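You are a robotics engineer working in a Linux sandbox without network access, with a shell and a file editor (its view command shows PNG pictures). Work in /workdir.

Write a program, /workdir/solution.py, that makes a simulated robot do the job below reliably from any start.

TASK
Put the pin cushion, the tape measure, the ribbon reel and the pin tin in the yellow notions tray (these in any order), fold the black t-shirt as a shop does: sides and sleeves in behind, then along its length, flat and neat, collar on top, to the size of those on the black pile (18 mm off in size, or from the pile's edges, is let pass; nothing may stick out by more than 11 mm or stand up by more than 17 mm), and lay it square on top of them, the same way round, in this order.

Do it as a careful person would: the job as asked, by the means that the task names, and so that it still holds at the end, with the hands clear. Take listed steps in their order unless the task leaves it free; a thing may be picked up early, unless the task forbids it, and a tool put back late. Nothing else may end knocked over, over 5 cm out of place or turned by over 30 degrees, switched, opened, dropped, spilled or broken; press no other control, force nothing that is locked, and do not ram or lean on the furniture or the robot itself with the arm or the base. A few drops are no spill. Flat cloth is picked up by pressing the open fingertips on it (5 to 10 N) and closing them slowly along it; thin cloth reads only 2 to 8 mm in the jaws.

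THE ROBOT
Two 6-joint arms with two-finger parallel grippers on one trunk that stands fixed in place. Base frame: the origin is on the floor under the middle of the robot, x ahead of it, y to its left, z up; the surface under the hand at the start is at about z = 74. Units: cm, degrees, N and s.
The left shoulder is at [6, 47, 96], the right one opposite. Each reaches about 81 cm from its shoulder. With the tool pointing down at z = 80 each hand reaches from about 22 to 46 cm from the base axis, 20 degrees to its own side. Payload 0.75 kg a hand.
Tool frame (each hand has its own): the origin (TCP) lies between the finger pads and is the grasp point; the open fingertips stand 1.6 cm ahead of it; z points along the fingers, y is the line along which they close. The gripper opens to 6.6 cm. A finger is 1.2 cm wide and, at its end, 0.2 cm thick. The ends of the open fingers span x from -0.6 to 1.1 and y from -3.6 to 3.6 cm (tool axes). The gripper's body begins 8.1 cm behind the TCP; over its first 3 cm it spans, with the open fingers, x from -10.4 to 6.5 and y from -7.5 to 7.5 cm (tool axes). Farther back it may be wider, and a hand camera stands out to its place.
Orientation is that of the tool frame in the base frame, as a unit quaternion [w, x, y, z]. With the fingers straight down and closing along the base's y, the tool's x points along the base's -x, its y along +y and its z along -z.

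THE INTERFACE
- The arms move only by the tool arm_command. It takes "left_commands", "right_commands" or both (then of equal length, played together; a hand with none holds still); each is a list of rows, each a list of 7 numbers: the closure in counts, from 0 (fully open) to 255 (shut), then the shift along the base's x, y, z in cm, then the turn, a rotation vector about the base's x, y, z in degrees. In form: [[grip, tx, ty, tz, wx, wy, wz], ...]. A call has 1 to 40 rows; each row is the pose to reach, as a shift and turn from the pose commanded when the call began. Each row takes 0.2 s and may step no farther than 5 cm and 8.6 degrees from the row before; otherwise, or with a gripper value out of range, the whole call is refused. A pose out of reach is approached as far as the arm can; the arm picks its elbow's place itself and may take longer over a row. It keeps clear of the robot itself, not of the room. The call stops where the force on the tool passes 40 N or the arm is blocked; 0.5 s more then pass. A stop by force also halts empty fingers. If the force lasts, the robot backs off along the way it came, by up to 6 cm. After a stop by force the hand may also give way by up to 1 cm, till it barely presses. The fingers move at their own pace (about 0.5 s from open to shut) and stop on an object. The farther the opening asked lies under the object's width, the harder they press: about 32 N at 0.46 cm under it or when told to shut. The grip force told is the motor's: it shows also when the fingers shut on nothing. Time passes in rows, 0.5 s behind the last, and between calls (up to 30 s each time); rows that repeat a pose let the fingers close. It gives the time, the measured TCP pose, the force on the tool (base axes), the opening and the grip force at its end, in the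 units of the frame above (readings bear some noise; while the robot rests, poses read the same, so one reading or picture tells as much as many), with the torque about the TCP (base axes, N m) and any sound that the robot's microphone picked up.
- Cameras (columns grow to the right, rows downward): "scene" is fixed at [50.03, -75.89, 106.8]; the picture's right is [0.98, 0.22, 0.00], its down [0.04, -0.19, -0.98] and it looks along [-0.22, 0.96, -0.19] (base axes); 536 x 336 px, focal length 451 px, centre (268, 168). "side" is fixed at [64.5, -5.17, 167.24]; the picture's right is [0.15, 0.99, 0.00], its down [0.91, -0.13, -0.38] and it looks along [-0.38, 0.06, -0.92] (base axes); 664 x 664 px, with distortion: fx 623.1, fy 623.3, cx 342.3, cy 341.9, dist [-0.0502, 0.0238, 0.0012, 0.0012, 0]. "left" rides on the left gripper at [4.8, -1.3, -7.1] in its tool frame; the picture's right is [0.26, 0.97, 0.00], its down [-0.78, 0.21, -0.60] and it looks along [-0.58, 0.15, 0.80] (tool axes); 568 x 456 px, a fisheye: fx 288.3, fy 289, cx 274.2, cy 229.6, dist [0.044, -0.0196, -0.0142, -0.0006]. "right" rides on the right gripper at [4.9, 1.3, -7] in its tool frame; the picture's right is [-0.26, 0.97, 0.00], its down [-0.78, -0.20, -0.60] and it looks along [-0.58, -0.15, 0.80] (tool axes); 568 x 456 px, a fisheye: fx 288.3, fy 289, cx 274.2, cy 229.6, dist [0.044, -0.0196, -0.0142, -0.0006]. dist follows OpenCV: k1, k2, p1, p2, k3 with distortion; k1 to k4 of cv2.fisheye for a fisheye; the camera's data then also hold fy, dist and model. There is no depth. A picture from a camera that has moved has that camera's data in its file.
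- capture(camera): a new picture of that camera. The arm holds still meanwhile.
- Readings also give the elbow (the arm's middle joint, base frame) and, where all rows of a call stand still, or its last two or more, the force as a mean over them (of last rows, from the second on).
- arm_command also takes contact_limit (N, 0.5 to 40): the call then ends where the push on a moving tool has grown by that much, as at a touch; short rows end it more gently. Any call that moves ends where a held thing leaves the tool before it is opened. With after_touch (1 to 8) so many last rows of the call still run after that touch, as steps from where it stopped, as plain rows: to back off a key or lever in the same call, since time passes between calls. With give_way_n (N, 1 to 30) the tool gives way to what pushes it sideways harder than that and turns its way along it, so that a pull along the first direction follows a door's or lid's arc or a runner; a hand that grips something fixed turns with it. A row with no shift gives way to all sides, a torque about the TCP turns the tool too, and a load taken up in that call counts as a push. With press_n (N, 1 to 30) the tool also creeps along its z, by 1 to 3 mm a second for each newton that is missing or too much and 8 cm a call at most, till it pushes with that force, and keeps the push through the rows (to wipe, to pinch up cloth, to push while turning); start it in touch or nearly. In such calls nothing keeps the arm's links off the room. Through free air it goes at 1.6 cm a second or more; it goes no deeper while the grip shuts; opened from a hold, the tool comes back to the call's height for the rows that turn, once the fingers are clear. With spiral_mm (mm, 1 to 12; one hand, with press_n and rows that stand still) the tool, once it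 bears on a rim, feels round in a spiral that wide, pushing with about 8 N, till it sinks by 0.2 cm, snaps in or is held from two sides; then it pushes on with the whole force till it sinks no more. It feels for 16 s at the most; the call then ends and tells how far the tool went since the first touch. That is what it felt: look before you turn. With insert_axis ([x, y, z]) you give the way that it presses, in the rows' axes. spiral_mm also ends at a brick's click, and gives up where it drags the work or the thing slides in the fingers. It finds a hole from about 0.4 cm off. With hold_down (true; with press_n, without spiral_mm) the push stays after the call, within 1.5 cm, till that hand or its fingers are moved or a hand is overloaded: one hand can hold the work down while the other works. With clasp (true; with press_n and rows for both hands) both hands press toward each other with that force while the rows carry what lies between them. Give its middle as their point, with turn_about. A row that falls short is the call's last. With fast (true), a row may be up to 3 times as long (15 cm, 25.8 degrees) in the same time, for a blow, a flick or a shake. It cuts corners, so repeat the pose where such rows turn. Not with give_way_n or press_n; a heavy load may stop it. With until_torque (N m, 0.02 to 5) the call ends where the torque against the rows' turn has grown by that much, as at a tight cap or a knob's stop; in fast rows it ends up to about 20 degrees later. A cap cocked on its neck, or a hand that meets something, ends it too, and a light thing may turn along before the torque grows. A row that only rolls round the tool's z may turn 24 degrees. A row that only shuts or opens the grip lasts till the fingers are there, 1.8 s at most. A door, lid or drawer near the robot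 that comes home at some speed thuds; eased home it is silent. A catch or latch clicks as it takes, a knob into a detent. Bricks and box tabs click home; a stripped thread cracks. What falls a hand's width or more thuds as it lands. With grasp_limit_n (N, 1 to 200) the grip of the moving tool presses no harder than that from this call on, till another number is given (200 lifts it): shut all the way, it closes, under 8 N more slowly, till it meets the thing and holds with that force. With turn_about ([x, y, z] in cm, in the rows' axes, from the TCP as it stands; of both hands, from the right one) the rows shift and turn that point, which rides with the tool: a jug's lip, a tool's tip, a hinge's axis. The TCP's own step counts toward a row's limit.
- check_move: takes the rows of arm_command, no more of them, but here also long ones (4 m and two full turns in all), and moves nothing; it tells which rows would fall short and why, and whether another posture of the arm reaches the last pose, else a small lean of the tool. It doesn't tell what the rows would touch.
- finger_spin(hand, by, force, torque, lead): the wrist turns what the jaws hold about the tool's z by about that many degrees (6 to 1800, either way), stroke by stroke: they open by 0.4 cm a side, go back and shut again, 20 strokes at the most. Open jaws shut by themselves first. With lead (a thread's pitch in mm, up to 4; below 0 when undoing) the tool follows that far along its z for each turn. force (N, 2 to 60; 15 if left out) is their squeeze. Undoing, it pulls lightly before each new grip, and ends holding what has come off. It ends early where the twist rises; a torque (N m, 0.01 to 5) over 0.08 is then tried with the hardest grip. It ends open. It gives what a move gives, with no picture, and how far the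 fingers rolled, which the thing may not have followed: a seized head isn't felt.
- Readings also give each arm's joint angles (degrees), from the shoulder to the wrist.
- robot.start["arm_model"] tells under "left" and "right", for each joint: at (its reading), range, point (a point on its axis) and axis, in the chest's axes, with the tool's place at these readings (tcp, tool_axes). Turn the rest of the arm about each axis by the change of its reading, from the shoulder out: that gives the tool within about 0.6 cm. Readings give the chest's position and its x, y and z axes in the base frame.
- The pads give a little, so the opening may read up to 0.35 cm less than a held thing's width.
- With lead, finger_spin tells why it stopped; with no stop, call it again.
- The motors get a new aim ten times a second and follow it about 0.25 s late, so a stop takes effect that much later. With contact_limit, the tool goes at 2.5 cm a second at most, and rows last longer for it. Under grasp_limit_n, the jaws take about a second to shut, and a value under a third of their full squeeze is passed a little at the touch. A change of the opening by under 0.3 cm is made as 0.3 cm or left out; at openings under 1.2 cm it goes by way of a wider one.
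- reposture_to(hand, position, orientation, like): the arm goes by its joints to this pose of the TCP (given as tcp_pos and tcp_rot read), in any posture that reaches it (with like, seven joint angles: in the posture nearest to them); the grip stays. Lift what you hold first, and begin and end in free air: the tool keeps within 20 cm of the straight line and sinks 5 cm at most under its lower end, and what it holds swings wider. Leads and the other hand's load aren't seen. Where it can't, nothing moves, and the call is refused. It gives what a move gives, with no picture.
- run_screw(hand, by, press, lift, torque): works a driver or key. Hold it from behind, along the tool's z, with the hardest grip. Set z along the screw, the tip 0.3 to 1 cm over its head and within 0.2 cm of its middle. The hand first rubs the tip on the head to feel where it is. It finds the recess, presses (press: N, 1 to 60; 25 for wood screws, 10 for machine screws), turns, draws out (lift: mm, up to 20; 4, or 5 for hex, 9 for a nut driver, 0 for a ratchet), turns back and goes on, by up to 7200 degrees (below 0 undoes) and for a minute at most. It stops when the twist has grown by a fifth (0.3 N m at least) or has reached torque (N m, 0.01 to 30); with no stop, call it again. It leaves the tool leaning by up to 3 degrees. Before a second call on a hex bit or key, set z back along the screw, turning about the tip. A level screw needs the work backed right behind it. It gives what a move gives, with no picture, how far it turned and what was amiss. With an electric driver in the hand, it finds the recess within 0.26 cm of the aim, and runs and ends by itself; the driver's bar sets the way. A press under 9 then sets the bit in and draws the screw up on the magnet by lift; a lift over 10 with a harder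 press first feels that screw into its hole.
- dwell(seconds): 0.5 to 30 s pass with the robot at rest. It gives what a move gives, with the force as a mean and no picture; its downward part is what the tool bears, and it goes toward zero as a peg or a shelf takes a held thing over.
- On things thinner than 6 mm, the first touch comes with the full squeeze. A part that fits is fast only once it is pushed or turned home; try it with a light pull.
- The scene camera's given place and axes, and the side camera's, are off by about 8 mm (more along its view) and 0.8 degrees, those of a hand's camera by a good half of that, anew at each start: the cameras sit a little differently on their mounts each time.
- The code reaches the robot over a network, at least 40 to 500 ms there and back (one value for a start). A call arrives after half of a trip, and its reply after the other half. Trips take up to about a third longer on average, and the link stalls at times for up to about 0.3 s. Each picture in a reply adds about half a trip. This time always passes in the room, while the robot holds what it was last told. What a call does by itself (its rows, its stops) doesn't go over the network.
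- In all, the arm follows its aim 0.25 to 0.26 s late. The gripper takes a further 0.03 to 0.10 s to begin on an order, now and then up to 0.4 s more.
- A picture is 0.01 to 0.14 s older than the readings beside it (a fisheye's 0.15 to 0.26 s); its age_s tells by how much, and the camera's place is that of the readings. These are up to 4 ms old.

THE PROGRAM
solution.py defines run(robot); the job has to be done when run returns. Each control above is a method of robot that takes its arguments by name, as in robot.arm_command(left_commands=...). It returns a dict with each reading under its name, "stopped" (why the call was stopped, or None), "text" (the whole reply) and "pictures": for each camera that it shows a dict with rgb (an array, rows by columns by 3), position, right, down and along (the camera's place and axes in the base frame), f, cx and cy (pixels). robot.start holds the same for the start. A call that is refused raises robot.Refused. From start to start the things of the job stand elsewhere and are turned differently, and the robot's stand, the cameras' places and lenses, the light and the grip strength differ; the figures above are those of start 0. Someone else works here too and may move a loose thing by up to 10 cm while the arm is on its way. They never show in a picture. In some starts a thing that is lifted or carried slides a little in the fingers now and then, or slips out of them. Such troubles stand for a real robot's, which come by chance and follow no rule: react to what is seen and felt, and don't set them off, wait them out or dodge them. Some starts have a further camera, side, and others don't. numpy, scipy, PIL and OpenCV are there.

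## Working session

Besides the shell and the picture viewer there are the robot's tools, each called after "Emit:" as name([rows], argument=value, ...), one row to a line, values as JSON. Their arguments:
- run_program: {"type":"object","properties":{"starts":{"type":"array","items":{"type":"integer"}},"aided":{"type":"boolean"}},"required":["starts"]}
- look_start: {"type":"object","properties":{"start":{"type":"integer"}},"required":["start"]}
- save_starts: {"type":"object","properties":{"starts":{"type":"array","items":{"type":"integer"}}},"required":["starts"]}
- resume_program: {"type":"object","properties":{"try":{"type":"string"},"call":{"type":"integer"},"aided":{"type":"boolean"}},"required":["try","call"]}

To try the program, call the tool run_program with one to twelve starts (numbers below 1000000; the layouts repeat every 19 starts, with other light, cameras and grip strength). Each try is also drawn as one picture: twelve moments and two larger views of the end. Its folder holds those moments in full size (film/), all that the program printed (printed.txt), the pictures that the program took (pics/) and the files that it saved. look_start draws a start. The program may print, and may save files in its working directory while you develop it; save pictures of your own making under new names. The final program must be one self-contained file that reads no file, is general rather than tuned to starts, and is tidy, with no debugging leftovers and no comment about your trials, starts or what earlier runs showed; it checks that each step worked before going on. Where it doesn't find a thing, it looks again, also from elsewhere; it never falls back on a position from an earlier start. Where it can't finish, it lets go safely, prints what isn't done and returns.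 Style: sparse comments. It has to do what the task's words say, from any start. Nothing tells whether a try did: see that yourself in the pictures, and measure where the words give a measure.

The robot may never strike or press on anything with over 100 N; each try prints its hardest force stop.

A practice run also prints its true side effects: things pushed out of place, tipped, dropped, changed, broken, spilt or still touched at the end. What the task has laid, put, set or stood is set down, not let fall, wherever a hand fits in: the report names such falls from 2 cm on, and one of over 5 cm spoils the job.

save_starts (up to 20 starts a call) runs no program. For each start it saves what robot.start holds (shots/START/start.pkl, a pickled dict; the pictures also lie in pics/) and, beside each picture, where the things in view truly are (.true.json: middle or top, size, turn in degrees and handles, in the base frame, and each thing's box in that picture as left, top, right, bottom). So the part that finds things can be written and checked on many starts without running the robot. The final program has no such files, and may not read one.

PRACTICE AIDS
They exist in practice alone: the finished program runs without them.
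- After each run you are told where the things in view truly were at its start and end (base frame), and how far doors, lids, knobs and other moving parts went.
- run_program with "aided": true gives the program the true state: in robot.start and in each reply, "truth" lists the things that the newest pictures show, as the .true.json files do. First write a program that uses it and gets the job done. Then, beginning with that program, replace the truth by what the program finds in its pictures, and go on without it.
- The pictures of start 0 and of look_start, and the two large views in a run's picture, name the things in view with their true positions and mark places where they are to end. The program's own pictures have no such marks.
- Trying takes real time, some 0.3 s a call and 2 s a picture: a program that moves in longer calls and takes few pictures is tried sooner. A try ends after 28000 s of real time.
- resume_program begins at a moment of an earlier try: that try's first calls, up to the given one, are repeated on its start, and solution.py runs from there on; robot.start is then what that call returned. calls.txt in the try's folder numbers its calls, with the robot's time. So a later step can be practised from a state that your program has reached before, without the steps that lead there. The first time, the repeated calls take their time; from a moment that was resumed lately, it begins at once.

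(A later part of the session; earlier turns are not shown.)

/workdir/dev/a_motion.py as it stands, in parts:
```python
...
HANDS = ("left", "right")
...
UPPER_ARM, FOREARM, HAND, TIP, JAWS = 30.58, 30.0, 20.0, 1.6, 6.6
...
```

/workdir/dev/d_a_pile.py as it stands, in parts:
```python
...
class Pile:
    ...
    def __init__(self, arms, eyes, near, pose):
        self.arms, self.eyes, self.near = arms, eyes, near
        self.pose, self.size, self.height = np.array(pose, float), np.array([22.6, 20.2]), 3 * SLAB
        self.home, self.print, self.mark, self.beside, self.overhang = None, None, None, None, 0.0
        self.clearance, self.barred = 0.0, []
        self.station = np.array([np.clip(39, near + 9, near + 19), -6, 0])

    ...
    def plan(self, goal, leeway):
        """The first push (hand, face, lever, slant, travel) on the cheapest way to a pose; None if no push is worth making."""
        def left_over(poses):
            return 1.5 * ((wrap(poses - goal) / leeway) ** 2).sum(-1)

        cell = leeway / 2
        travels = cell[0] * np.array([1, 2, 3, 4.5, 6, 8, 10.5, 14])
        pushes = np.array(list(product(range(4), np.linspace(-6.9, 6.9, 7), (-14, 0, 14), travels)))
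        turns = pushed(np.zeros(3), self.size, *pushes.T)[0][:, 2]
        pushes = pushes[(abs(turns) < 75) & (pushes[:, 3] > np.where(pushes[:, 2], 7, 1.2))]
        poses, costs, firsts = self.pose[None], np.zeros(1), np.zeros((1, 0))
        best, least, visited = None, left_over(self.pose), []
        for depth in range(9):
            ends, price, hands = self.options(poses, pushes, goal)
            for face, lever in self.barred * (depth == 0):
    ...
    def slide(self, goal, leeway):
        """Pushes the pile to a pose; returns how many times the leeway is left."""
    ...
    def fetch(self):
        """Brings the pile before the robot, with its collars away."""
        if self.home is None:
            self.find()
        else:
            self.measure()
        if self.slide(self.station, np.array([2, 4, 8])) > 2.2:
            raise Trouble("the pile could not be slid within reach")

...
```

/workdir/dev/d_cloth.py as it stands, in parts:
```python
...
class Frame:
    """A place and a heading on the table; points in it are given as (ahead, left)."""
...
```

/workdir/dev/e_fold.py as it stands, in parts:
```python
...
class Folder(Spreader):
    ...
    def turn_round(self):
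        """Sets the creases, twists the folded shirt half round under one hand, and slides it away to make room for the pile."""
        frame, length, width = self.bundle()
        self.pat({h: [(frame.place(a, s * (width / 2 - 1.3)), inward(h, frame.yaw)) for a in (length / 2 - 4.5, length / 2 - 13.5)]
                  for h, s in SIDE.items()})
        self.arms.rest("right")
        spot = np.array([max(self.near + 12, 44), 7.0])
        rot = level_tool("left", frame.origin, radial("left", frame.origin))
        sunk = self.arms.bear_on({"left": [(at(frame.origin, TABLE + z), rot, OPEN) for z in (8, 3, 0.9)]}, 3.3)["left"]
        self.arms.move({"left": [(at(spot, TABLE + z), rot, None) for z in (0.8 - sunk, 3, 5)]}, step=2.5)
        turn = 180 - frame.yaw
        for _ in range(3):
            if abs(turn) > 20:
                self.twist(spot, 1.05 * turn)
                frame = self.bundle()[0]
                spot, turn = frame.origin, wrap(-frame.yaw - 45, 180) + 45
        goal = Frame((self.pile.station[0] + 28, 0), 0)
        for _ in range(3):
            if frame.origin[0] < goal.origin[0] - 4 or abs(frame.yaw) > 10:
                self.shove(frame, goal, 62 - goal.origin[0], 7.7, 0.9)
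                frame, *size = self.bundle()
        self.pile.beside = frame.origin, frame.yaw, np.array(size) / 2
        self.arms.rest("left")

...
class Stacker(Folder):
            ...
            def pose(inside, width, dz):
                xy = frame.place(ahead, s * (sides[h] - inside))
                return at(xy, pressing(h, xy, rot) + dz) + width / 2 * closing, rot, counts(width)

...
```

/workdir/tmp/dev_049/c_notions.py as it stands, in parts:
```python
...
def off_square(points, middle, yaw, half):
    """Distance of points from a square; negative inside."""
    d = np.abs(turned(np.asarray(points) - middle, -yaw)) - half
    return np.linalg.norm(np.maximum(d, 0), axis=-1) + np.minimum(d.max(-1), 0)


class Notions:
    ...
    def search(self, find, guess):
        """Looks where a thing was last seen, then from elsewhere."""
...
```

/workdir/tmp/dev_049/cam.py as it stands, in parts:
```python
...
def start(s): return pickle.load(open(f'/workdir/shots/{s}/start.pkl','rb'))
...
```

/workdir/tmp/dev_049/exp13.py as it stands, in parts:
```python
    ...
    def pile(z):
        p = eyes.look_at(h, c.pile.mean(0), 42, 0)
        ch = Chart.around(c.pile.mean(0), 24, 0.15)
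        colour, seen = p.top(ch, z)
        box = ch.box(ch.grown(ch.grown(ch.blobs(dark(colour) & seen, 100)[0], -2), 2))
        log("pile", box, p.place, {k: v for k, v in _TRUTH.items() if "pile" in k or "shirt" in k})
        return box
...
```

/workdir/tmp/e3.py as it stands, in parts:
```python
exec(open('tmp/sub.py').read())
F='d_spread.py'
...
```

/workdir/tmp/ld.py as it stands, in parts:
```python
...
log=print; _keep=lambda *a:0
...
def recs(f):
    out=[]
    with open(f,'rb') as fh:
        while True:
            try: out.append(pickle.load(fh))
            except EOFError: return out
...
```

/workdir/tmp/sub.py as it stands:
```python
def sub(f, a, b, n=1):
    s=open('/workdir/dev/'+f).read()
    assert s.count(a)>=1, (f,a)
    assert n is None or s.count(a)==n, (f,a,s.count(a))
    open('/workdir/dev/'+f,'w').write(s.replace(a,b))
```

```bash
cd /workdir; cat tmp/cl.py; echo ------; cat tmp/ps.py; echo ------; cat tmp/mock3.py; echo -----; cat dev/dbg.py; cat dev/build.sh
```

```text
exec(open('tmp/ld.py').read())
import re
G=np.array(list(product(np.linspace(-10.4,6.5,8),np.linspace(-7.5,7.5,16),(-8.1,-9.6,-11.1))))
for d in sorted(glob.glob('runs/049*')):
    t=open(d+'/log.txt').read(); R={r[0]:r for r in recs(d+'/moves.pkl')}
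    for m in re.finditer(r'\] TAKE (.*)',t):
        u=t[:m.start()]; k=int(re.findall(r"#(\d+) t=.*grasp_limit_n",u)[-1]); pose=np.array(eval(re.findall(r'PILE (\[.*?\])',u)[-1])); B=re.findall(r'BUNDLE (.*)',u)[-1]
        out=[]
        for h in HANDS:
            best=(99,)
            for p,r,g in [R[k][1][h]+(0,)]+[row[h] for row in R[k][2]]:
                P=p+r.apply(G-[0,0,TIP]); dist=np.maximum(off_square(P[:,:2],pose[:2]+[.6,0],pose[2],np.array([11.6,10.2])),P[:,2]-80.2)
                if dist.min()<best[0]: best=(dist.min().round(1),G[dist.argmin()].round().tolist())
            out.append(best)
        print(d[14:],'pile',pose.round(1),'bundle',B[:22],m[1][:12],[(float(a),b) for a,b in out],'STOP'*bool(R[k][3]['stopped']))
------
exec(open('tmp/ld.py').read())
import json
log=lambda *a:0
near_by={0:18.75, 1:23.25, 2:23.5, 3:24, 4:29.25, 5:28.6, 6:24, 7:29.5, 8:29, 9:24.25, 10:28.75, 11:29, 12:23.75, 13:23.6, 14:28.75, 15:29.5, 16:34, 17:30, 18:24.25}
P={}
import re
for d in sorted(glob.glob('runs/0[34]*')):
    if not os.path.exists(d+'/log.txt'): continue
    t=open(d+'/log.txt').read()
    m=re.search(r'PILE (\[.*?\])',t); k=int(d.split('start')[1].split('_')[0]) if 'start' in d else None
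    if m and k is not None and 'RESUME' not in t:
        v=eval(m[1])
        if len(v)==3 and v[1]<-35: P[k]=tuple(v)
P[14]=(62,-70,35); P[33]=(64,-60,25); P[17]=(64,-62,-30); P[36]=(57,-76,5);P[52]=(60,-71,170);P[71]=(60,-71,-80)
P[2028]=(60,-71,22)
rng=np.random.default_rng(1)
class A: grip={'left':0,'right':0}
class Sim(Pile):
    def measure(s): s.pose=s.true+rng.normal(0,[.25,.25,.7])
    def push(s,hand,face,lever,slant,travel):
        ends,fingers,ways=pushed(s.pose,s.size,face,lever,slant,np.linspace(0,travel,9))
        r=np.linalg.norm(np.vstack([fingers,fingers[0]-3*along(ways[0])])-SHOULDER[hand][:2],axis=1).max()
        rel=abs(wrap(ways[0]-radial(hand,fingers[0])))
        s.rec.append('%s%d/%.0f/%.0f:%.0f%s'%(hand[0],face,lever,travel,r,'!'*int(r>63 and rel>110)))
        t=max(travel+rng.normal(-.2,.6),0)
        e=pushed(s.true,s.size,face,lever+rng.normal(0,.5),slant*.7,np.array(t))[0]; e[2]+= (ends[-1,2]-s.pose[2]-(e[2]-s.true[2]))*.7*(slant!=0)
        s.true=e; s.measure()
todo=sorted(P,key=lambda k:-distance('right',P[k]))[int(sys.argv[1]):int(sys.argv[2])]
for k in todo:
    p=Sim(A,None,near_by[k%19],P[k]); p.true=np.array(P[k],float); p.rec=[]; p.home=p.pose.copy(); p.beside=((70,0),0,np.array([12,10]))
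    t0=time.time(); a=p.slide(p.station,np.array([2,4,8])); r1=p.rec; p.rec=[]; p.beside=None
    p.slide(p.home,np.array([4,4,16])); b=p.slide(p.home,np.array([1.5,1.5,6]))
    print(k,k%19,np.round(P[k]),'r %.0f'%distance('right',P[k]),'| %.1f'%a,len(r1),' '.join(r1),'| %.1f'%b,np.round(p.true-p.home,1),len(p.rec),' '.join(p.rec),'%.0fs'%(time.time()-t0),flush=True)
------
exec(open('/workdir/tmp/mock.py').read().split("if __name__")[0])
PATIENCE=5000
for near,redo in ((18.75,0),(34,0)):
    T=np.clip(64.5,near+35,near+40.5); G=max(near+2.5,28)+48.5; X=np.clip(39,near+9,near+19)+28
    half=[[T,5],[T-3,9.9],[T-20,9.9],[T-48,17],[T-48,-17],[T-19,-17],[T-9,-24.5],[T,-5]]
    cone=np.array([[T,5],[T-3,9.9],[T-20,9.9],[T-48,17],[T-48,-17],[T-20,-9.9],[T-3,-9.9],[T,-5]]); one=cone.copy(); one[3]=[T-48,9.9]
    B=rect(X-12.4,X+12.4,-9.9,9.9)
    fold=[shirt(T),half,cone,cone+[G-T,0],one+[G-T,0],rect(G-48,G,-9.9,9.9),rect(38,62,-9.9,9.9),rect(35,59,-3.2,17.2),B,B]
    script=list(fold)
    if redo: script+=[[[near+12,-7],[near+20,20],[near+3,30]],[[near+12,-3],[near+20,-20],[near+3,-30]],[[near+12,-7],[near+20,20],[near+3,30]]][:int(os.environ.get('K',1))]+fold
    bot,c=make(near,script); LOG.clear(); print('near',near)
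    if redo:
        real=c.inspect; n=[0]
        def ins(goal):
            n[0]+=1
            if n[0]==1: raise Slip('x')
            return real(goal)
        c.inspect=ins
    print(attempt(c.arms,'shirt',c.stack),attempt(c.arms,'back',c.pile.put_back))
    print(len(script),round(bot.t),c.pile.pose.round(1),sum(l.startswith('PUSH') for l in LOG))
    print('\n'.join(l[:900] for l in LOG if l.startswith(('FAILED','SLIP','TAKE','SPAN','TOUCH','AHEAD'))))
-----


import time as _time, pickle as _pickle
_T0 = _time.time()
_N = [0]
_DATA = []
_TRUTH = {}
_LAST = []
def _fmt(x):
    if isinstance(x, (np.ndarray, float, np.floating)): return np.round(x, 2).tolist()
    if isinstance(x, (tuple, list)): return [_fmt(v) for v in x]
    if isinstance(x, dict): return {k: _fmt(v) for k, v in x.items()}
    return x
def log(*a):
    with open("log.txt", "a") as f:
        print("[%4.0f]" % (_time.time() - _T0), *[_fmt(x) for x in a], file=f)
def _keep(name, *what):
    with open(name, "ab") as f:
        _pickle.dump(what, f)
_play0 = Arms.play
_STATE = {}
def _snapshot():
    out = {}
    for k, o in _STATE.items():
        out[k] = (type(o).__name__, {a: v for a, v in vars(o).items() if a not in ("robot", "arms", "eyes", "clear", "check", "mask", "pictures", "seen", "fold", "notions", "pile") and (a, k) != ("print", "cloth")})
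        d = out[k][1]
        if "reply" in d: d["reply"] = {a: v for a, v in d["reply"].items() if a not in ("pictures", "truth", "text", "arm_model")}
        if "chart" in d: c = d["chart"]; d["chart"] = (c.x[0, 0], c.x[-1, 0] + c.cell / 2, c.y[0, 0], c.y[0, -1] + c.cell / 2, c.cell)
    try: _pickle.dumps(out)
    except Exception as e: return log("NOSNAP", e)
    _keep("state.pkl", _N[0], out)
def restore(robot, **classes):
    import base64
    _, name, (n, state, (e, cl)) = min(_pickle.loads(base64.b64decode(_RESUME)), key=lambda r: abs(r[0] - robot.start["time_s"]))
    _LAST.append(name); globals()["WHICH"] = name; _LAST.clear(); log("RESUME", name, robot.start["time_s"], _time.time())
    _N[0] = n
    _keep("calib.pkl", e, cl)
    for k, (cls, d) in state.items():
        o = _STATE[k] = object.__new__(classes.get(k) or globals()[cls])
        vars(o).update(d)
        if "chart" in d: o.chart = Chart(*d["chart"])
    for k, o in _STATE.items():
        if k != "arms": o.arms = _STATE["arms"]
        if k not in ("arms", "eyes"): o.eyes = _STATE["eyes"]
    _STATE["cloth"].pile, _STATE["cloth"].notions = _STATE["pile"], _STATE["notions"]
    for k, d in {"arms": dict(level={h: 0.0 for h in HANDS}, touches={h: [] for h in HANDS}), "cloth": dict(misses=0, by_sleeve=False), "pile": dict(clearance=0.0, barred=[]), "notions": dict(barred=[])}.items():
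        for a, v in d.items(): vars(_STATE[k]).setdefault(a, v)
    vars(_STATE["pile"]).setdefault("overhang", 0.0)
    vars(_STATE["cloth"]).setdefault("lays", 0)
    vars(_STATE["pile"]).setdefault("mark", None)
    vars(_STATE["pile"]).setdefault("print", None)
    _STATE["arms"].robot = robot
    vars(_STATE["arms"]).setdefault("unsure", set(HANDS))
    _STATE["eyes"].clear = {h: cv2.imdecode(np.frombuffer(c, np.uint8), 0) for h, c in cl.items()}
    return _STATE
def keep(**k):
    _STATE.update(k)
    log("table", k["cloth"].near, k["notions"].aside, "pile", k["pile"].pose, "tray", k["notions"].tray)
def _play1(self, rows, options):
    before = dict(self.sent)
    ok = _play0(self, rows, options)
    _N[0] += 1
    for h in rows[-1]:
        p, r = self.aim[h]
        log("#%d t=%.1f" % (_N[0], self.reply["time_s"]), h[0], len(rows), "to", np.round(p, 1), "tilt %d" % np.degrees(np.arccos(min(1, -r.as_matrix()[2, 2]))), "err", np.round(self.tip(h) - p, 1),
            "F", np.round(self.reply[h + "_force"]).astype(int), "w", self.width(h), options or "", self.reply["stopped"] or "", "" if ok else "NOTOK")
    if not ok or "out of reach" in self.reply["text"] or "sound" in self.reply["text"]:
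        log("TEXT", [l for l in self.reply["text"].split("\n") if not l.startswith(("left_", "right_", "chest", "time_s", "left j", "right j"))])
    _keep("moves.pkl", _N[0], before, rows, {k: v for k, v in self.reply.items() if k not in ("pictures", "truth")}, dict(self.sent), dict(self.grip))
    _snapshot()
    return ok
Arms.play = _play1
def _shot1(self, hand):
    reply = self.arms.robot.capture(camera=hand)
    _LAST[:] = reply.get("truth", [])
    _N[0] += 1
    for t in reply.get("truth", []):
        _TRUTH[t["name"]] = t
    t = [x for x in reply.get("truth", []) if x["name"] == "black t-shirt"]
    log("#%d pic" % _N[0], hand, t and {k: t[0].get(k) for k in ("own_corners", "neck", "lies_open", "top_z")} or "")
    _keep("shots.pkl", _N[0], hand, {k: v for k, v in reply["pictures"][hand].items() if k != "rgb"}, self.arms.reading(hand), reply.get("truth"))
    return Picture(reply["pictures"][hand], hand, *self.arms.reading(hand))
Eyes.shot = _shot1
_fit0 = fit_errors
def fit_errors(pictures, clear):
    e, n = _fit0(pictures, clear)
    log("calib", n, e)
    _keep("calib.pkl", e, {h: cv2.imencode(".png", c)[1].tobytes() for h, c in clear.items()})
    return e, n
def side_shot(arms, cam="side"):
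    try: reply = arms.robot.capture(camera=cam)
    except Exception: return
    _N[0] += 1
    for t in reply.get("truth", []):
        _TRUTH[t["name"]] = t
    t = [x for x in reply.get("truth", []) if x["name"] == "black t-shirt"]
    log("#%d pic" % _N[0], cam, t and {k: t[0].get(k) for k in ("own_corners", "neck", "lies_open", "top_z")} or "")
_measure0, _push0 = Pile.measure, Pile.push
def _measure1(self):
    p = _measure0(self)
    log("PILE", self.pose, self.size, np.r_[getattr(self, 'last', (0, 0))], [t["centre"][:2] + [t["yaw"] + 90] for t in sorted(_LAST, key=lambda t: t.get("centre", [0] * 3)[2]) if "folded" in t["name"]])
    return p
def _push1(self, *a):
    log("PUSH", a[1:], "expect", pushed(self.pose, self.size, *a[1:])[0])
    _push0(self, *a)
Pile.measure, Pile.push = _measure1, _push1
#!/bin/sh
cd /workdir/dev
cat a_motion.py b_vision.py c_notions.py $(ls d_*.py e_*.py f_*.py 2>/dev/null) dbg.py "$@" > ../solution.py
python -m py_compile ../solution.py
```

```bash
cd /workdir; cat > tmp/cl2.py <<'EOF'
exec(open('tmp/ld.py').read())
import re
G=np.array(list(product(np.linspace(-10.4,6.5,8),np.linspace(-7.5,7.5,16),(-8.1,-9.6,-11.1))))
for d in sorted(glob.glob('runs/049*')):
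    t=open(d+'/log.txt').read(); R={r[0]:r for r in recs(d+'/moves.pkl')}
    near=float(re.search(r'table (\S+)',t)[1]); sx=np.clip(39,near+9,near+19)
    for m in re.finditer(r'\] TAKE (.*)',t):
        u=t[:m.start()]; k=int(re.findall(r"#(\d+) t=.*grasp_limit_n",u)[-1]); pose=np.array(eval(re.findall(r'PILE (\[.*?\])',u)[-1])); B=re.findall(r'BUNDLE (.*)',u)[-1]
        line=[]
        for py in (-6,-3,-1.5,0):
          for dx in (0,):
            out=[]
            for h in HANDS:
                best=99
                for p,r,g in [R[k][1][h]+(0,)]+[row[h] for row in R[k][2]]:
                    P=p+r.apply(G-[0,0,TIP]); dist=np.maximum(off_square(P[:,:2],np.array([sx+.6+dx,py]),0,np.array([11.6,10.2])),P[:,2]-80.2)
                    best=min(best,dist.min())
                out.append('%4.1f'%best)
            line.append('y%.0f:'%py+'/'.join(out))
        h='right'; p,r=R[k][1][h]; P=p+r.apply(G-[0,0,TIP]); low=P[P[:,2]<80.5]
        print(d[14:],'sx',sx,'pile',pose.round(1),'bundle',B[:20],m[1][:3],' '.join(line),'| low pts x',low[:,0].min().round(1) if len(low) else '', 'y',low[:,1].round(1).min() if len(low) else '',low[:,1].round(1).max() if len(low) else '', 'z',P[:,2].min().round(1))
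EOF
python tmp/cl2.py
```

```text
2015 sx 39.0 pile [38.9 -8.4  3.8] bundle [66.49, 0.13] 0.28 2 mis y-6: 4.0/-0.2 y-3: 2.6/ 0.3 y-2: 1.9/ 0.8 y0: 1.2/ 1.3 | low pts x 51.0 y -20.6 -17.2 z 78.4
2015 sx 39.0 pile [38.9 -8.4  3.8] bundle [66.48, 0.14] 0.2 26 mis y-6: 3.7/-0.3 y-3: 2.3/ 0.1 y-2: 1.6/ 0.6 y0: 0.9/ 1.1 | low pts x 50.8 y -20.5 -16.4 z 78.2
2015 sx 39.0 pile [38.9 -8.4  3.8] bundle [66.9, 0.07] 0.01 26 mis y-6: 3.1/-0.4 y-3: 1.8/-0.4 y-2: 1.1/-0.4 y0: 0.5/-0.1 | low pts x 50.8 y -20.4 -13.7 z 77.1
2015 sx 39.0 pile [38.9 -8.4  3.8] bundle [66.6, 0.13] -0.08 2 mis y-6: 3.1/-0.5 y-3: 1.8/-0.4 y-2: 1.1/ 0.0 y0: 0.4/ 0.6 | low pts x 50.6 y -20.4 -14.6 z 77.8
2016 sx 39.0 pile [39.5 -6.9  3.4] bundle [66.96, 0.16] 1.18 2 -12 y-6: 3.4/ 0.7 y-3: 2.3/ 0.8 y-2: 1.7/ 1.3 y0: 1.0/ 2.0 | low pts x 51.9 y -20.6 -18.1 z 78.8
2018 sx 39.0 pile [38.1 -5.4 -0.4] bundle [66.44, 0.16] -0.73  -9  y-6: 3.6/-0.3 y-3: 2.4/ 0.9 y-2: 1.9/ 1.4 y0: 1.3/ 2.0 | low pts x 50.5 y -19.7 -17.9 z 79.4
2020 sx 39.0 pile [40.8 -5.9 -2.1] bundle [67.16, 0.35] 3.08 2 -15 y-6: 4.1/ 0.2 y-3: 2.7/ 0.2 y-2: 2.0/ 0.6 y0: 1.3/ 1.1 | low pts x 51.4 y -21.4 -16.4 z 78.1
2024 sx 39.0 pile [39.6 -7.8 -0.6] bundle [66.65, 0.44] 0.74 2 -12 y-6: 4.1/ 0.0 y-3: 2.9/ 0.0 y-2: 2.4/ 0.3 y0: 1.8/ 0.9 | low pts x 51.1 y -19.8 -15.6 z 78.3
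2025 sx 39.0 pile [39.1 -7.5 -1.4] bundle [66.4, 0.18] 0.02 25 -12 y-6: 3.5/-0.5 y-3: 2.3/-0.2 y-2: 1.8/ 0.4 y0: 1.2/ 1.0 | low pts x 50.5 y -19.3 -15.8 z 78.3
2026 sx 39.0 pile [39.8 -7.   0.9] bundle [66.87, 0.28] 0.53 2 -12 y-6: 3.5/-0.0 y-3: 2.2/ 0.4 y-2: 1.5/ 0.9 y0: 0.9/ 1.5 | low pts x 51.2 y -21.2 -17.9 z 78.4
2029 sx 39.0 pile [37.  -5.4 -0. ] bundle [66.68, 0.29] 0.43 2 -12 y-6: 4.1/-0.7 y-3: 2.9/-0.3 y-2: 2.3/ 0.4 y0: 1.7/ 1.0 | low pts x 50.3 y -19.1 -15.7 z 78.4
2030 sx 43.0 pile [44.5 -7.9  2.4] bundle [69.84, 1.4] 5.92 25 -30 y-6: 2.4/-1.6 y-3: 1.2/-1.5 y-2: 0.6/-1.3 y0:-0.1/-0.7 | low pts x 52.5 y -20.5 -11.6 z 75.9
2031 sx 39.25 pile [40.1 -6.4  2.3] bundle [67.76, 1.0] 1.76 25 mis y-6: 3.5/-0.3 y-3: 2.2/-0.1 y-2: 1.5/ 0.4 y0: 1.0/ 1.0 | low pts x 51.0 y -21.3 -16.3 z 78.0
2031 sx 39.25 pile [40.1 -6.4  2.3] bundle [67.77, 1.06] 1.65 2 mis y-6: 2.3/-0.8 y-3: 1.4/-0.7 y-2: 0.9/-0.5 y0: 0.2/ 0.2 | low pts x 50.4 y -19.8 -13.9 z 77.5
2031 sx 39.25 pile [40.1 -6.4  2.3] bundle [67.67, 1.15] 1.73 2 -24 y-6: 1.6/-1.2 y-3: 0.3/-1.1 y-2:-0.2/-1.1 y0:-0.6/-0.7 | low pts x 49.9 y -18.8 -12.2 z 77.0
```

```bash
cd /workdir; for d in runs/049*; do echo -n "$d: "; grep -A1 "PUSH" $d/log.txt | grep -o "t=[0-9.]* [lr]" | awk '{printf "%s",$2}'; echo; done; cat tmp/pv.py | head -30
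```

```text
runs/049_start2015: rrrrrrrrr
runs/049_start2016: rrrrrrrrrrrrrr
runs/049_start2018: rrrrrrrrrrrrrrrrrrrrrrrr
runs/049_start2020: rrrrlrrrrrr
runs/049_start2022: 
runs/049_start2024: rrrrrrrrrrrrrrrrrrrrrr
runs/049_start2025: rrrrrrrrrrrr
runs/049_start2026: rrrrrrrrrrrrrrrrrrrrrr
runs/049_start2028: rrrrrrrrrrrrrrrr
runs/049_start2029: rrrrrrrrrrr
runs/049_start2030: rrrrrrrrrrrrrrrrrrrrrrr
runs/049_start2031: rrrrrrrrrr
exec(open('tmp/ld.py').read())
import re
A=[]
for d in sorted(glob.glob('runs/049*')):
    L=open(d+'/log.txt').read().split('\n'); pose=None; cur=None
    for l in L:
        if '] PILE ' in l:
            m=re.search(r'PILE (\[.*?\]) (\[.*?\]) (\[.*?\]) (\[.*\])',l); new=np.array(eval(m[1])); size=np.array(eval(m[2]))
            if cur: 
                cur['after']=new; cur['last']=eval(m[3]); A.append(cur); cur=None
            pose=new
        elif '] PUSH ' in l:
            m=re.search(r'PUSH (\[.*?\]) expect (\[.*?\])',l); cur=dict(run=d[14:],push=eval(m[1]),expect=np.array(eval(m[2])),before=pose,size=size,moves=[])
        elif cur:
            m=re.search(r'#(\d+) t=(\S+) ([lr]) (\d+) to (\[.*?\]) tilt (\d+) err (\[.*?\]) F (\[.*?\]) w (\S+) (.*)',l)
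            if m: cur['moves'].append((m[3],eval(m[5]),int(m[6]),eval(m[7]),eval(m[8]),float(m[9]),m[10]))
pickle.dump(A,open('tmp/pv.pkl','wb'))
for a in A:
    if len(sys.argv)>1 and a['run'] not in sys.argv[1:]: continue
    f,lv,sl,tr=a['push']; way=a['before'][2]+90*f
    e=turned(a['expect'][:2]-a['before'][:2],-way); g=turned(a['after'][:2]-a['before'][:2],-way); m=a['moves'][1]
    h='left' if m[0]=='l' else 'right'
    print(a['run'],m[0],'at',a['before'].round(0),'f%d lev %4.1f sl %3d tr %4.1f'%(f,lv,sl,tr),'exp %5.1f %4.1f %4.0f'%(*e,a['expect'][2]-a['before'][2]),' got %5.1f %4.1f %4.0f'%(*g,a['after'][2]-a['before'][2]),'r %2.0f>%2.0f rel %4.0f tilt %d w %.1f z %.1f'%(distance(h,a['moves'][0][1]),distance(h,m[1]),wrap(way-radial(h,m[1])),m[2],m[5],m[1][2]+m[3][2]-74),'STOP'*('limit' in m[6]))
```

```bash
cd /workdir; python tmp/pv.py 2>&1 | grep -E "^(20|l )| l " | head -60
```

```text
2015 r at [ 43. -56.  -5.] f1 lev  2.3 sl   0 tr 14.0 exp  13.8  2.2   18  got  14.0  1.5   16 r 45>41 rel   93 tilt 16 w 6.6 z 0.6 
2015 r at [ 43. -42.  11.] f1 lev  0.0 sl   0 tr 14.0 exp  14.0  0.0    0  got  13.5  0.0    1 r 41>37 rel   89 tilt 16 w 6.6 z 0.9 
2015 r at [ 40. -29.  13.] f1 lev -2.3 sl   0 tr  8.0 exp   8.0 -0.7  -10  got   7.0 -1.2   -9 r 35>35 rel   77 tilt 16 w 6.6 z 1.2 
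2015 r at [ 40. -22.   3.] f1 lev  0.0 sl   0 tr 14.0 exp  14.0  0.0    0  got  13.2  0.3    1 r 36>44 rel   53 tilt 16 w 6.6 z 0.6 
2015 r at [39. -9.  4.] f3 lev  2.3 sl  14 tr 21.0 exp  20.6  4.0   -6  got  20.3  0.8  -13 r 60>47 rel -125 tilt 16 w 2.5 z 0.9 
2015 r at [ 41. -29.  -9.] f3 lev  2.3 sl   0 tr 21.0 exp  20.3  4.8   27  got  19.3  5.5   21 r 48>32 rel -111 tilt 16 w 6.6 z 1.7 
2015 r at [ 44. -49.  12.] f3 lev -4.6 sl   0 tr  6.0 exp   5.9 -0.8  -15  got   5.3 -1.2  -22 r 41>43 rel  -81 tilt 16 w 6.6 z 1.0 
2015 r at [ 44. -55. -10.] f3 lev  6.9 sl   0 tr  1.4 exp   1.3  0.1    5  got   1.0  0.1    2 r 36>34 rel -104 tilt 16 w 6.6 z 0.9 
2015 r at [ 43. -56.  -8.] f3 lev  6.9 sl -14 tr  0.5 exp   0.4 -0.1    2  got   0.2 -0.1    1 r 35>34 rel -102 tilt 16 w 6.6 z 0.9 
2016 r at [ 41. -56.   8.] f1 lev -2.3 sl   0 tr 10.5 exp  10.4 -1.2  -13  got  10.5 -1.2  -12 r 42>33 rel  114 tilt 16 w 6.5 z 1.5 
2016 r at [ 41. -45.  -4.] f1 lev  2.3 sl   0 tr 14.0 exp  13.8  2.1   18  got  12.2  0.8   15 r 38>39 rel   78 tilt 16 w 6.6 z 1.6 
2016 r at [ 41. -33.  11.] f1 lev  0.0 sl   0 tr 14.0 exp  14.0 -0.0    0  got  12.4 -1.2   -1 r 38>38 rel   75 tilt 17 w 6.5 z 1.8 
2016 r at [ 40. -20.  11.] f1 lev -2.3 sl   0 tr  8.0 exp   8.0 -0.7  -10  got   7.3 -1.4   -9 r 36>39 rel   63 tilt 16 w 6.5 z 1.4 
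2016 r at [ 40. -13.   1.] f1 lev  0.0 sl   0 tr  6.0 exp   6.0  0.0    0  got   6.0  0.2    2 r 40>45 rel   51 tilt 17 w 6.5 z 0.5 
2016 r at [39. -7.  2.] f3 lev  0.0 sl   0 tr 28.0 exp  28.0  0.0    0  got  27.9  4.0   10 r 63>40 rel -123 tilt 17 w 1.8 z 1.0 
2016 r at [ 44. -35.  11.] f3 lev -6.9 sl -14 tr  9.0 exp   8.2 -3.6  -20  got   9.2 -2.3  -27 r 47>44 rel  -96 tilt 16 w 6.6 z 0.7 
2016 r at [ 43. -45. -16.] f3 lev  4.6 sl   0 tr  9.0 exp   8.8  1.8   23  got   8.8  2.8   22 r 40>31 rel -113 tilt 17 w 6.6 z 1.1 
2016 r at [ 43. -54.   6.] f2 lev  4.6 sl   0 tr  2.0 exp   2.0  0.1    5  got   4.1  0.2    1 r 52>47 rel -174 tilt 16 w 6.6 z 0.7 
2016 r at [ 39. -54.   7.] f3 lev -2.3 sl  14 tr  4.7 exp   4.7  0.6  -13  got   4.4 -0.6  -20 r 35>38 rel  -81 tilt 16 w 6.6 z 0.8 
2016 r at [ 39. -59. -13.] f1 lev  4.6 sl -14 tr  4.7 exp   4.7 -0.4   19  got   3.8 -0.2   18 r 44>44 rel  101 tilt 16 w 6.6 z 1.0 
2016 r at [ 40. -55.   5.] f1 lev  6.9 sl -14 tr  0.9 exp   0.9 -0.2    5  got   0.7 -0.1    4 r 46>45 rel  118 tilt 17 w 6.6 z 0.7 
2016 r at [ 40. -55.   9.] f3 lev  0.0 sl  14 tr  1.4 exp   1.3  0.3   -2  got   1.4 -0.1   -4 r 33>34 rel  -84 tilt 17 w 6.6 z 0.9 
2016 r at [ 41. -56.   6.] f1 lev  6.9 sl -14 tr  0.5 exp   0.4 -0.1    2  got   0.2 -0.0    1 r 46>45 rel  121 tilt 16 w 6.6 z 1.0 
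2018 r at [ 55. -58. -13.] f1 lev  6.9 sl  14 tr 14.0 exp  12.0  6.8   31  got  12.1  5.6   27 r 57>53 rel   84 tilt 16 w 6.6 z 0.6 
2018 r at [ 52. -45.  14.] f1 lev  4.6 sl   0 tr 14.0 exp  13.1  4.2   35  got  12.1  3.9   36 r 55>52 rel   93 tilt 16 w 6.6 z 1.3 
2018 r at [ 46. -34.  50.] f1 lev -4.6 sl   0 tr 14.0 exp  13.1 -4.2  -35  got  10.8 -5.1  -38 r 47>33 rel  117 tilt 16 w 6.6 z 1.6 
2018 r at [ 41. -23.  12.] f1 lev -2.3 sl   0 tr 14.0 exp  13.8 -2.1  -18  got   8.6 -2.2  -14 r 36>41 rel   60 tilt 16 w 6.6 z 1.4 STOP
2018 r at [ 41. -14.  -2.] f1 lev  2.3 sl  14 tr  8.0 exp   7.8  1.8   -2  got   6.6  0.1   -3 r 41>46 rel   48 tilt 16 w 6.6 z 1.3 
2018 r at [41. -8. -5.] f2 lev -2.3 sl -14 tr  2.0 exp   1.9 -0.5    1  got   3.2 -0.3   -2 r 62>58 rel  136 tilt 11 w 1.8 z 0.5 
2018 r at [38. -7. -7.] f1 lev  4.6 sl -14 tr  2.0 exp   2.0 -0.4    8  got   1.7  0.1    7 r 43>48 rel   43 tilt 16 w 6.6 z 0.8 
2018 r at [38. -5. -5.] f3 lev  4.6 sl  14 tr 28.0 exp  24.6 12.8   27  got  21.1 14.8   55 r 63>43 rel -130 tilt 16 w 2.3 z 0.7 
2018 r at [ 51. -27.  51.] f3 lev -6.9 sl -14 tr 21.0 exp  16.3 -12.3  -46  got  17.1 -10.2  -46 r 49>55 rel  -51 tilt 16 w 6.6 z 0.5 
2018 r at [ 58. -46.   4.] f3 lev -4.6 sl -14 tr 12.0 exp  11.3 -4.1  -12  got  10.8 -2.0  -12 r 58>55 rel  -85 tilt 16 w 6.6 z 0.4 
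2018 r at [ 57. -57.  -7.] f1 lev  4.6 sl  14 tr  2.7 exp   2.6  0.7    3  got   2.6  0.6    4 r 59>57 rel  102 tilt 16 w 3.0 z 1.0 
2018 r at [ 57. -54.  -4.] f3 lev -6.9 sl -14 tr  3.6 exp   3.4 -1.1   -8  got   1.9 -0.7   -8 r 57>56 rel  -93 tilt 16 w 6.4 z 0.6 
2018 r at [ 56. -56. -11.] f3 lev -4.6 sl -14 tr  2.0 exp   2.0 -0.5   -2  got   0.6 -0.2   -2 r 57>56 rel -100 tilt 16 w 6.4 z 0.4 
2018 r at [ 56. -57. -13.] f3 lev  0.0 sl   0 tr  1.4 exp   1.3 -0.0    0  got   0.1  0.0    0 r 53>52 rel -103 tilt 16 w 6.4 z 0.3 
2018 r at [ 56. -57. -13.] f3 lev  0.0 sl   0 tr  0.9 exp   0.9  0.0    0  got  -0.0 -0.0    0 r 53>52 rel -103 tilt 16 w 6.4 z 0.4 
2018 r at [ 56. -57. -13.] f3 lev  0.0 sl   0 tr  1.4 exp   1.4 -0.0    0  got   0.0 -0.0   -0 r 53>52 rel -103 tilt 16 w 6.4 z 0.4 
2018 r at [ 55. -57. -13.] f3 lev  0.0 sl   0 tr  1.4 exp   1.3  0.0    0  got   0.0  0.0    0 r 53>52 rel -103 tilt 17 w 6.4 z 0.3 
2018 r at [ 56. -57. -13.] f3 lev  0.0 sl   0 tr  0.9 exp   0.9  0.0    0  got   0.0 -0.0   -0 r 53>52 rel -103 tilt 16 w 6.4 z 0.3 
2018 r at [ 55. -57. -13.] f3 lev  0.0 sl   0 tr  0.9 exp   0.9 -0.0    0  got  -0.0  0.0   -0 r 53>52 rel -103 tilt 16 w 6.4 z 0.4 
2018 r at [ 56. -57. -13.] f3 lev  0.0 sl   0 tr  0.9 exp   0.9 -0.0    0  got  -0.0  0.0   -0 r 53>52 rel -103 tilt 16 w 6.4 z 0.3 
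2018 r at [ 56. -57. -13.] f3 lev  0.0 sl   0 tr  1.4 exp   1.3 -0.0    0  got   0.1 -0.0    0 r 53>52 rel -103 tilt 17 w 6.4 z 0.4 
2018 r at [ 55. -57. -13.] f3 lev  0.0 sl   0 tr  0.9 exp   0.9 -0.0    0  got  -0.0  0.0   -0 r 53>52 rel -103 tilt 17 w 6.4 z 0.4 
2018 r at [ 56. -57. -13.] f3 lev  0.0 sl   0 tr  0.9 exp   0.9 -0.0    0  got   0.0 -0.0    0 r 53>52 rel -103 tilt 16 w 6.4 z 0.3 
2018 r at [ 55. -57. -13.] f3 lev  0.0 sl   0 tr  0.9 exp   0.9 -0.0    0  got   0.0 -0.0   -0 r 53>52 rel -103 tilt 16 w 6.4 z 0.4 
2020 r at [ 39. -46.   3.] f1 lev  0.0 sl   0 tr 14.0 exp  14.0  0.0    0  got  13.0 -0.5    0 r 37>34 rel   87 tilt 17 w 6.6 z 1.8 
2020 r at [ 39. -33.   3.] f1 lev  0.0 sl  14 tr 14.0 exp  13.9  0.8  -21  got  12.3 -0.9  -23 r 34>33 rel   62 tilt 17 w 6.6 z 1.9 
2020 r at [ 39. -21. -20.] f1 lev  4.6 sl  14 tr 14.0 exp  13.1  4.9   13  got  12.3  3.2   13 r 35>46 rel   32 tilt 16 w 6.6 z 1.4 
2020 r at [41. -8. -7.] f1 lev  6.9 sl  14 tr  3.0 exp   2.9  0.9    7  got   2.1  0.1    4 r 45>49 rel   45 tilt 16 w 6.6 z 1.2 
2020 l at [40. -6. -1.] f3 lev  0.0 sl   0 tr 12.0 exp  12.0  0.0    0  got  12.2  0.0   -4 r 52>64 rel  -34 tilt 18 w 6.5 z 0.8 
2020 r at [ 40. -18.  -5.] f3 lev  0.0 sl -14 tr  6.0 exp   5.9 -1.0    9  got   6.4  0.7    6 r 55>46 rel -142 tilt 16 w 6.3 z 0.9 
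2020 r at [ 40. -25.   1.] f3 lev  0.0 sl   0 tr 21.0 exp  21.0 -0.0    0  got  21.6  0.5   -3 r 50>36 rel -109 tilt 16 w 6.6 z 1.2 
2020 r at [ 41. -47.  -2.] f2 lev  4.6 sl -14 tr  1.4 exp   1.3 -0.3    6  got   3.4 -0.1    2 r 51>46 rel  170 tilt 16 w 6.6 z 0.9 
2020 r at [ 37. -46.   0.] f3 lev  6.9 sl  14 tr  3.6 exp   3.4  1.1    8  got   3.6  0.7    6 r 31>28 rel -106 tilt 16 w 6.6 z 1.2 
2020 r at [ 38. -50.   6.] f3 lev -6.9 sl  14 tr  0.9 exp   0.9  0.2   -5  got   1.2 -0.2   -6 r 37>37 rel  -96 tilt 17 w 6.6 z 1.1 
2020 r at [ 38. -51.  -0.] f1 lev -2.3 sl -14 tr  6.3 exp   6.1 -1.4    2  got   4.7 -0.8    3 r 35>33 rel  107 tilt 17 w 6.6 z 1.2 
2024 r at [ 56. -61.  16.] f1 lev  0.0 sl   0 tr 14.0 exp  14.0  0.0    0  got  13.6 -0.5   -0 r 61>51 rel  118 tilt 17 w 1.8 z 1.8 
2024 r at [ 53. -48.  16.] f1 lev  4.6 sl  14 tr 14.0 exp  13.1  5.0   14  got  12.6  3.9   12 r 57>48 rel  102 tilt 16 w 4.8 z 2.1 
```

```bash
cd /workdir; cat > tmp/e1.py <<'EOF'
exec(open('tmp/sub.py').read())
sub('dev/d_a_pile.py','np.array([np.clip(39, near + 9, near + 19), -6, 0])','np.array([np.clip(38, near + 8.5, near + 18.5), -2, 0])')
sub('dev/d_a_pile.py','self.slide(self.station, np.array([2, 4, 8])) > 2.2','self.slide(self.station, np.array([1.7, 2.2, 8])) > 2.5')
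sub('dev/d_a_pile.py','travels = cell[0] * np.array([1, 2, 3, 4.5, 6, 8, 10.5, 14])','travels = cell[1] * np.array([1, 2, 3, 4.5, 6, 8, 10.5, 14])')
sub('dev/e_fold.py','goal = Frame((self.pile.station[0] + 28, 0), 0)','goal = Frame((np.clip(67, *(self.pile.station[0] + [28, 29])), 0), 0)')
EOF
python tmp/e1.py; dev/build.sh; sed -i 's/np.array(\[2,4,8\])/np.array([1.7,2.2,8])/; s/p.beside=((70,0)/p.beside=((67,0)/; s/r1=p.rec; p.rec=\[\]/r1=p.rec+[str(np.round(p.true-p.station,1))]; p.rec=[]/' tmp/ps.py; (python tmp/ps.py 0 8 > tmp/ps1.txt &  python tmp/ps.py 8 22 > tmp/ps2.txt; wait); cat tmp/ps1.txt tmp/ps2.txt
```

```text
14 14 [ 62 -70  35] r 61 | 0.8 9 r2/5/7:66! r0/7/12:63 r0/7/12:64 r0/-2/12:56 r1/-5/12:59 r1/-7/9:44 r1/-2/12:35 r1/0/9:44 [-0.4 -0.6 -5.1] | 0.8 [-1.   0.8  1.2] 4 r3/2/28:62 r3/0/28:44 r3/2/12:49 r3/-2/2:53 26s
17 17 [ 64 -62 -30] r 60 | 0.3 7 r1/7/12:64 r1/7/12:65 r1/0/12:61 r2/-2/12:65! r1/0/12:39 r1/-5/12:42 [ 0.5  0.  -0.3] | 0.5 [ 0.3 -0.3 -0.6] 6 r3/5/21:62 r3/-2/28:56 r0/2/16:48 r3/2/8:60 r1/-5/3:55 r1/-2/2:56 15s
33 14 [ 64 -60  25] r 59 | 0.4 8 r1/-5/9:65! r1/7/12:60 r1/7/9:62 r1/5/9:60 r1/-5/12:48 r1/-5/3:34 r1/0/12:45 [ 0.7 -0.3 -1.2] | 1.9 [1.7 0.2 8.9] 3 r3/2/28:62 r3/2/16:40 r3/-2/16:56 16s
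2028 14 [ 60 -71  22] r 59 | 0.9 8 r1/-5/9:67! r1/7/12:61 r1/2/12:57 r1/2/12:49 r1/-2/12:43 r1/-5/7:36 r1/-2/9:43 [-0.7  1.2 -1.3] | 0.7 [ 0.3 -0.1 -3.4] 4 r3/5/21:63 r3/0/28:50 r3/0/21:53 r3/7/2:49 13s
52 14 [ 60 -71 170] r 59 | 0.3 8 r3/0/9:64! r3/7/12:62 r3/-7/9:54 r0/-7/12:64! r1/-5/12:62 r1/-7/12:46 r1/0/12:45 [ 0.3 -0.5  0.8] | 0.7 [-0.1  1.5  1.5] 4 r3/2/28:62 r2/0/28:57 r2/5/21:47 r2/7/2:49 23s
71 14 [ 60 -71 -80] r 59 | 0.8 8 r2/-5/12:65! r2/7/12:61 r2/7/12:62 r2/2/12:59 r2/7/9:56 r1/5/12:44 r1/0/7:45 [-0.5 -0.7  4.3] | 1.1 [ 1.3  0.2 -3.8] 4 r3/5/16:60 r3/-2/28:53 r0/-7/28:55 r1/0/6:51 20s
36 17 [ 57 -76   5] r 59 | 0.9 8 r1/-5/9:64! r1/7/12:64 r1/5/12:61 r1/0/12:51 r1/-2/7:42 r1/0/12:40 r1/0/12:44 [-1.  -0.   3.3] | 0.7 [ 0.6 -0.5  2. ] 4 r3/5/28:60 r3/0/21:57 r3/-5/21:61 r3/5/9:52 19s
2021 7 [ 56. -74.  -3.] r 56 | 0.8 8 r1/0/12:63! r1/7/12:61 r1/-2/12:56 r1/-5/12:47 r1/-7/7:39 r1/-2/12:38 r1/2/9:47 [ 0.6  0.8 -4.6] | 0.5 [-0.8 -0.2 -1.2] 5 r3/5/28:63! r3/-5/28:55 r3/2/16:50 r0/0/2:45 r3/0/2:52 15s
2019 5 [ 60. -62. -13.] r 56 | 0.6 7 r1/7/12:63 r1/2/12:60 r1/2/12:52 r1/0/12:48 r1/-5/7:37 r1/0/7:45 [-0.1 -1.4 -0.4] | 0.8 [1.1 0.  0.4] 3 r3/7/12:60 r3/2/21:50 r3/-2/28:60 11s
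2031 17 [ 60. -60.   2.] r 56 | 0.5 7 r1/2/12:63 r1/2/12:60 r1/2/12:57 r1/-2/12:45 r1/2/12:45 r1/0/2:45 [-0.1  0.8 -0.3] | 1.1 [ 1.4 -0.8 -2.7] 3 r3/5/16:62 r3/2/16:50 r3/-2/28:58 10s
5 5 [ 60. -62. -13.] r 56 | 0.5 8 r1/7/12:62 r1/5/12:61 r1/2/12:54 r1/-5/9:41 r1/-2/9:38 r1/5/9:49 r1/-5/2:42 [ 0.5  0.9 -2.3] | 0.6 [0.3 0.8 1.9] 5 r3/5/21:62 r3/0/28:50 r3/-5/12:58 r0/-7/2:44 r0/-7/2:45 11s
16 16 [ 61. -54. -28.] r 56 | 0.4 7 r3/7/4:58 r1/7/12:61 r1/5/12:60 r1/0/12:51 r1/-2/12:40 r1/-2/9:47 [0.  0.5 1.5] | 0.3 [-0.3  0.1 -1.5] 6 r3/5/21:63! r3/-5/28:58 r0/-2/12:45 r3/0/3:60 r3/0/2:59 r1/-7/3:50 13s
2030 16 [ 61. -54. -29.] r 55 | 1.0 6 r1/7/9:63 r1/7/12:63 r1/5/12:63 r1/-5/12:49 r1/-2/12:44 [-0.9 -1.3 -0.7] | 0.2 [0.1 0.2 0.7] 3 r3/5/21:61 r3/0/28:54 r0/-7/4:47 10s
8 8 [ 58. -60. -18.] r 54 | 0.4 8 r1/7/12:59 r1/5/12:60 r1/-2/12:52 r1/0/12:46 r1/0/7:43 r1/-2/7:43 r1/-5/2:41 [-0.2  0.4 -1.1] | 0.8 [-0.  -0.5 -3.7] 4 r3/5/21:62 r3/0/21:50 r3/-5/21:61 r1/7/2:59 10s
2029 15 [ 58. -55.  -9.] r 53 | 1.1 6 r1/7/12:59 r1/7/12:58 r1/-7/12:47 r1/0/12:40 r1/0/9:45 [ 1.3 -1.6 -1.4] | 1.2 [1.9 0.  0.3] 4 r3/7/9:61 r3/0/21:54 r3/0/21:55 r3/-7/2:60 8s
2024 10 [ 56. -61.  16.] r 52 | 0.9 6 r1/2/12:62 r1/5/12:56 r1/-5/12:46 r1/-5/12:33 r1/2/12:48 [ 1.2  1.  -0.6] | 1.0 [ 0.9 -0.9 -2.8] 5 l3/7/9:59 r3/0/28:57 r3/-7/9:55 r3/-2/16:53 r1/2/2:63 9s
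2023 9 [ 57. -42. -27.] r 51 | 0.3 6 r2/-5/12:62 r2/2/12:56 r1/2/12:39 r1/5/3:43 r1/0/9:45 [-0.3  0.3  1.4] | 1.2 [1.2 0.9 5.7] 3 l3/-2/4:58 r3/2/28:60 r0/-2/16:45 5s
9 9 [ 57. -42. -27.] r 51 | 0.7 5 r2/-5/12:62 r2/2/12:57 r1/2/12:39 r1/2/9:48 [ 0.6 -0.1  2. ] | 1.2 [ 1.  -1.   1.7] 3 l3/7/6:58 r3/-2/28:57 r0/-2/12:43 5s
2018 4 [ 55. -58. -13.] r 50 | 0.9 6 r1/7/12:57 r1/5/12:56 r1/-2/12:45 r1/0/12:40 r1/0/9:45 [ 0.  -1.5  3.9] | 0.4 [-0.1  0.3  2. ] 4 r3/5/12:59 r3/2/21:52 r3/-2/21:54 r3/0/2:53 9s
2025 11 [ 50. -65.  -5.] r 47 | 0.9 7 r1/2/12:55 r1/5/12:50 r1/0/12:47 r1/-2/12:39 r1/-2/7:38 r1/0/9:45 [-0.7  0.7  4.1] | 0.2 [-0.6 -0.2  1.6] 4 r3/5/12:61 r3/-2/28:56 r3/-2/21:47 r3/-5/2:50 11s
2026 12 [ 47. -64.  31.] r 44 | 0.6 8 r1/-2/12:55 r1/-5/12:42 r1/0/12:39 r1/-5/4:36 r1/0/9:38 r1/-7/5:34 r1/2/9:47 [-0.4 -1.1  3.5] | 0.7 [-0.4 -0.3  0.8] 6 r3/0/9:62 r3/0/28:54 r3/7/21:34 r0/-5/4:37 r2/0/6:60 r2/2/2:54 10s
13 13 [ 47. -55.  10.] r 41 | 0.9 7 r1/2/9:50 r1/2/7:47 r1/-5/12:39 r1/2/12:41 r1/-5/7:36 r1/2/7:47 [ 0.7 -0.4 -4.7] | 1.0 [ 1.  -1.  -1.7] 5 r3/2/28:63! r2/-7/4:61 r2/2/9:57 r3/-2/16:41 r3/-5/2:44 7sTraceback (most recent call last):
  File "/workdir/tmp/e1.py", line 2, in <module>
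    sub('dev/d_a_pile.py','np.array([np.clip(39, near + 9, near + 19), -6, 0])','np.array([np.clip(38, near + 8.5, near + 18.5), -2, 0])')
    ~~~^^^^^^^^^^^^^^^^^^^^^^^^^^^^^^^^^^^^^^^^^^^^^^^^^^^^^^^^^^^^^^^^^^^^^^^^^^^^^^^^^^^^^^^^^^^^^^^^^^^^^^^^^^^^^^^^^^^^^^^^^^^^^^^^^^^
  File "<string>", line 2, in sub
FileNotFoundError: [Errno 2] No such file or directory: '/workdir/dev/dev/d_a_pile.py'
```

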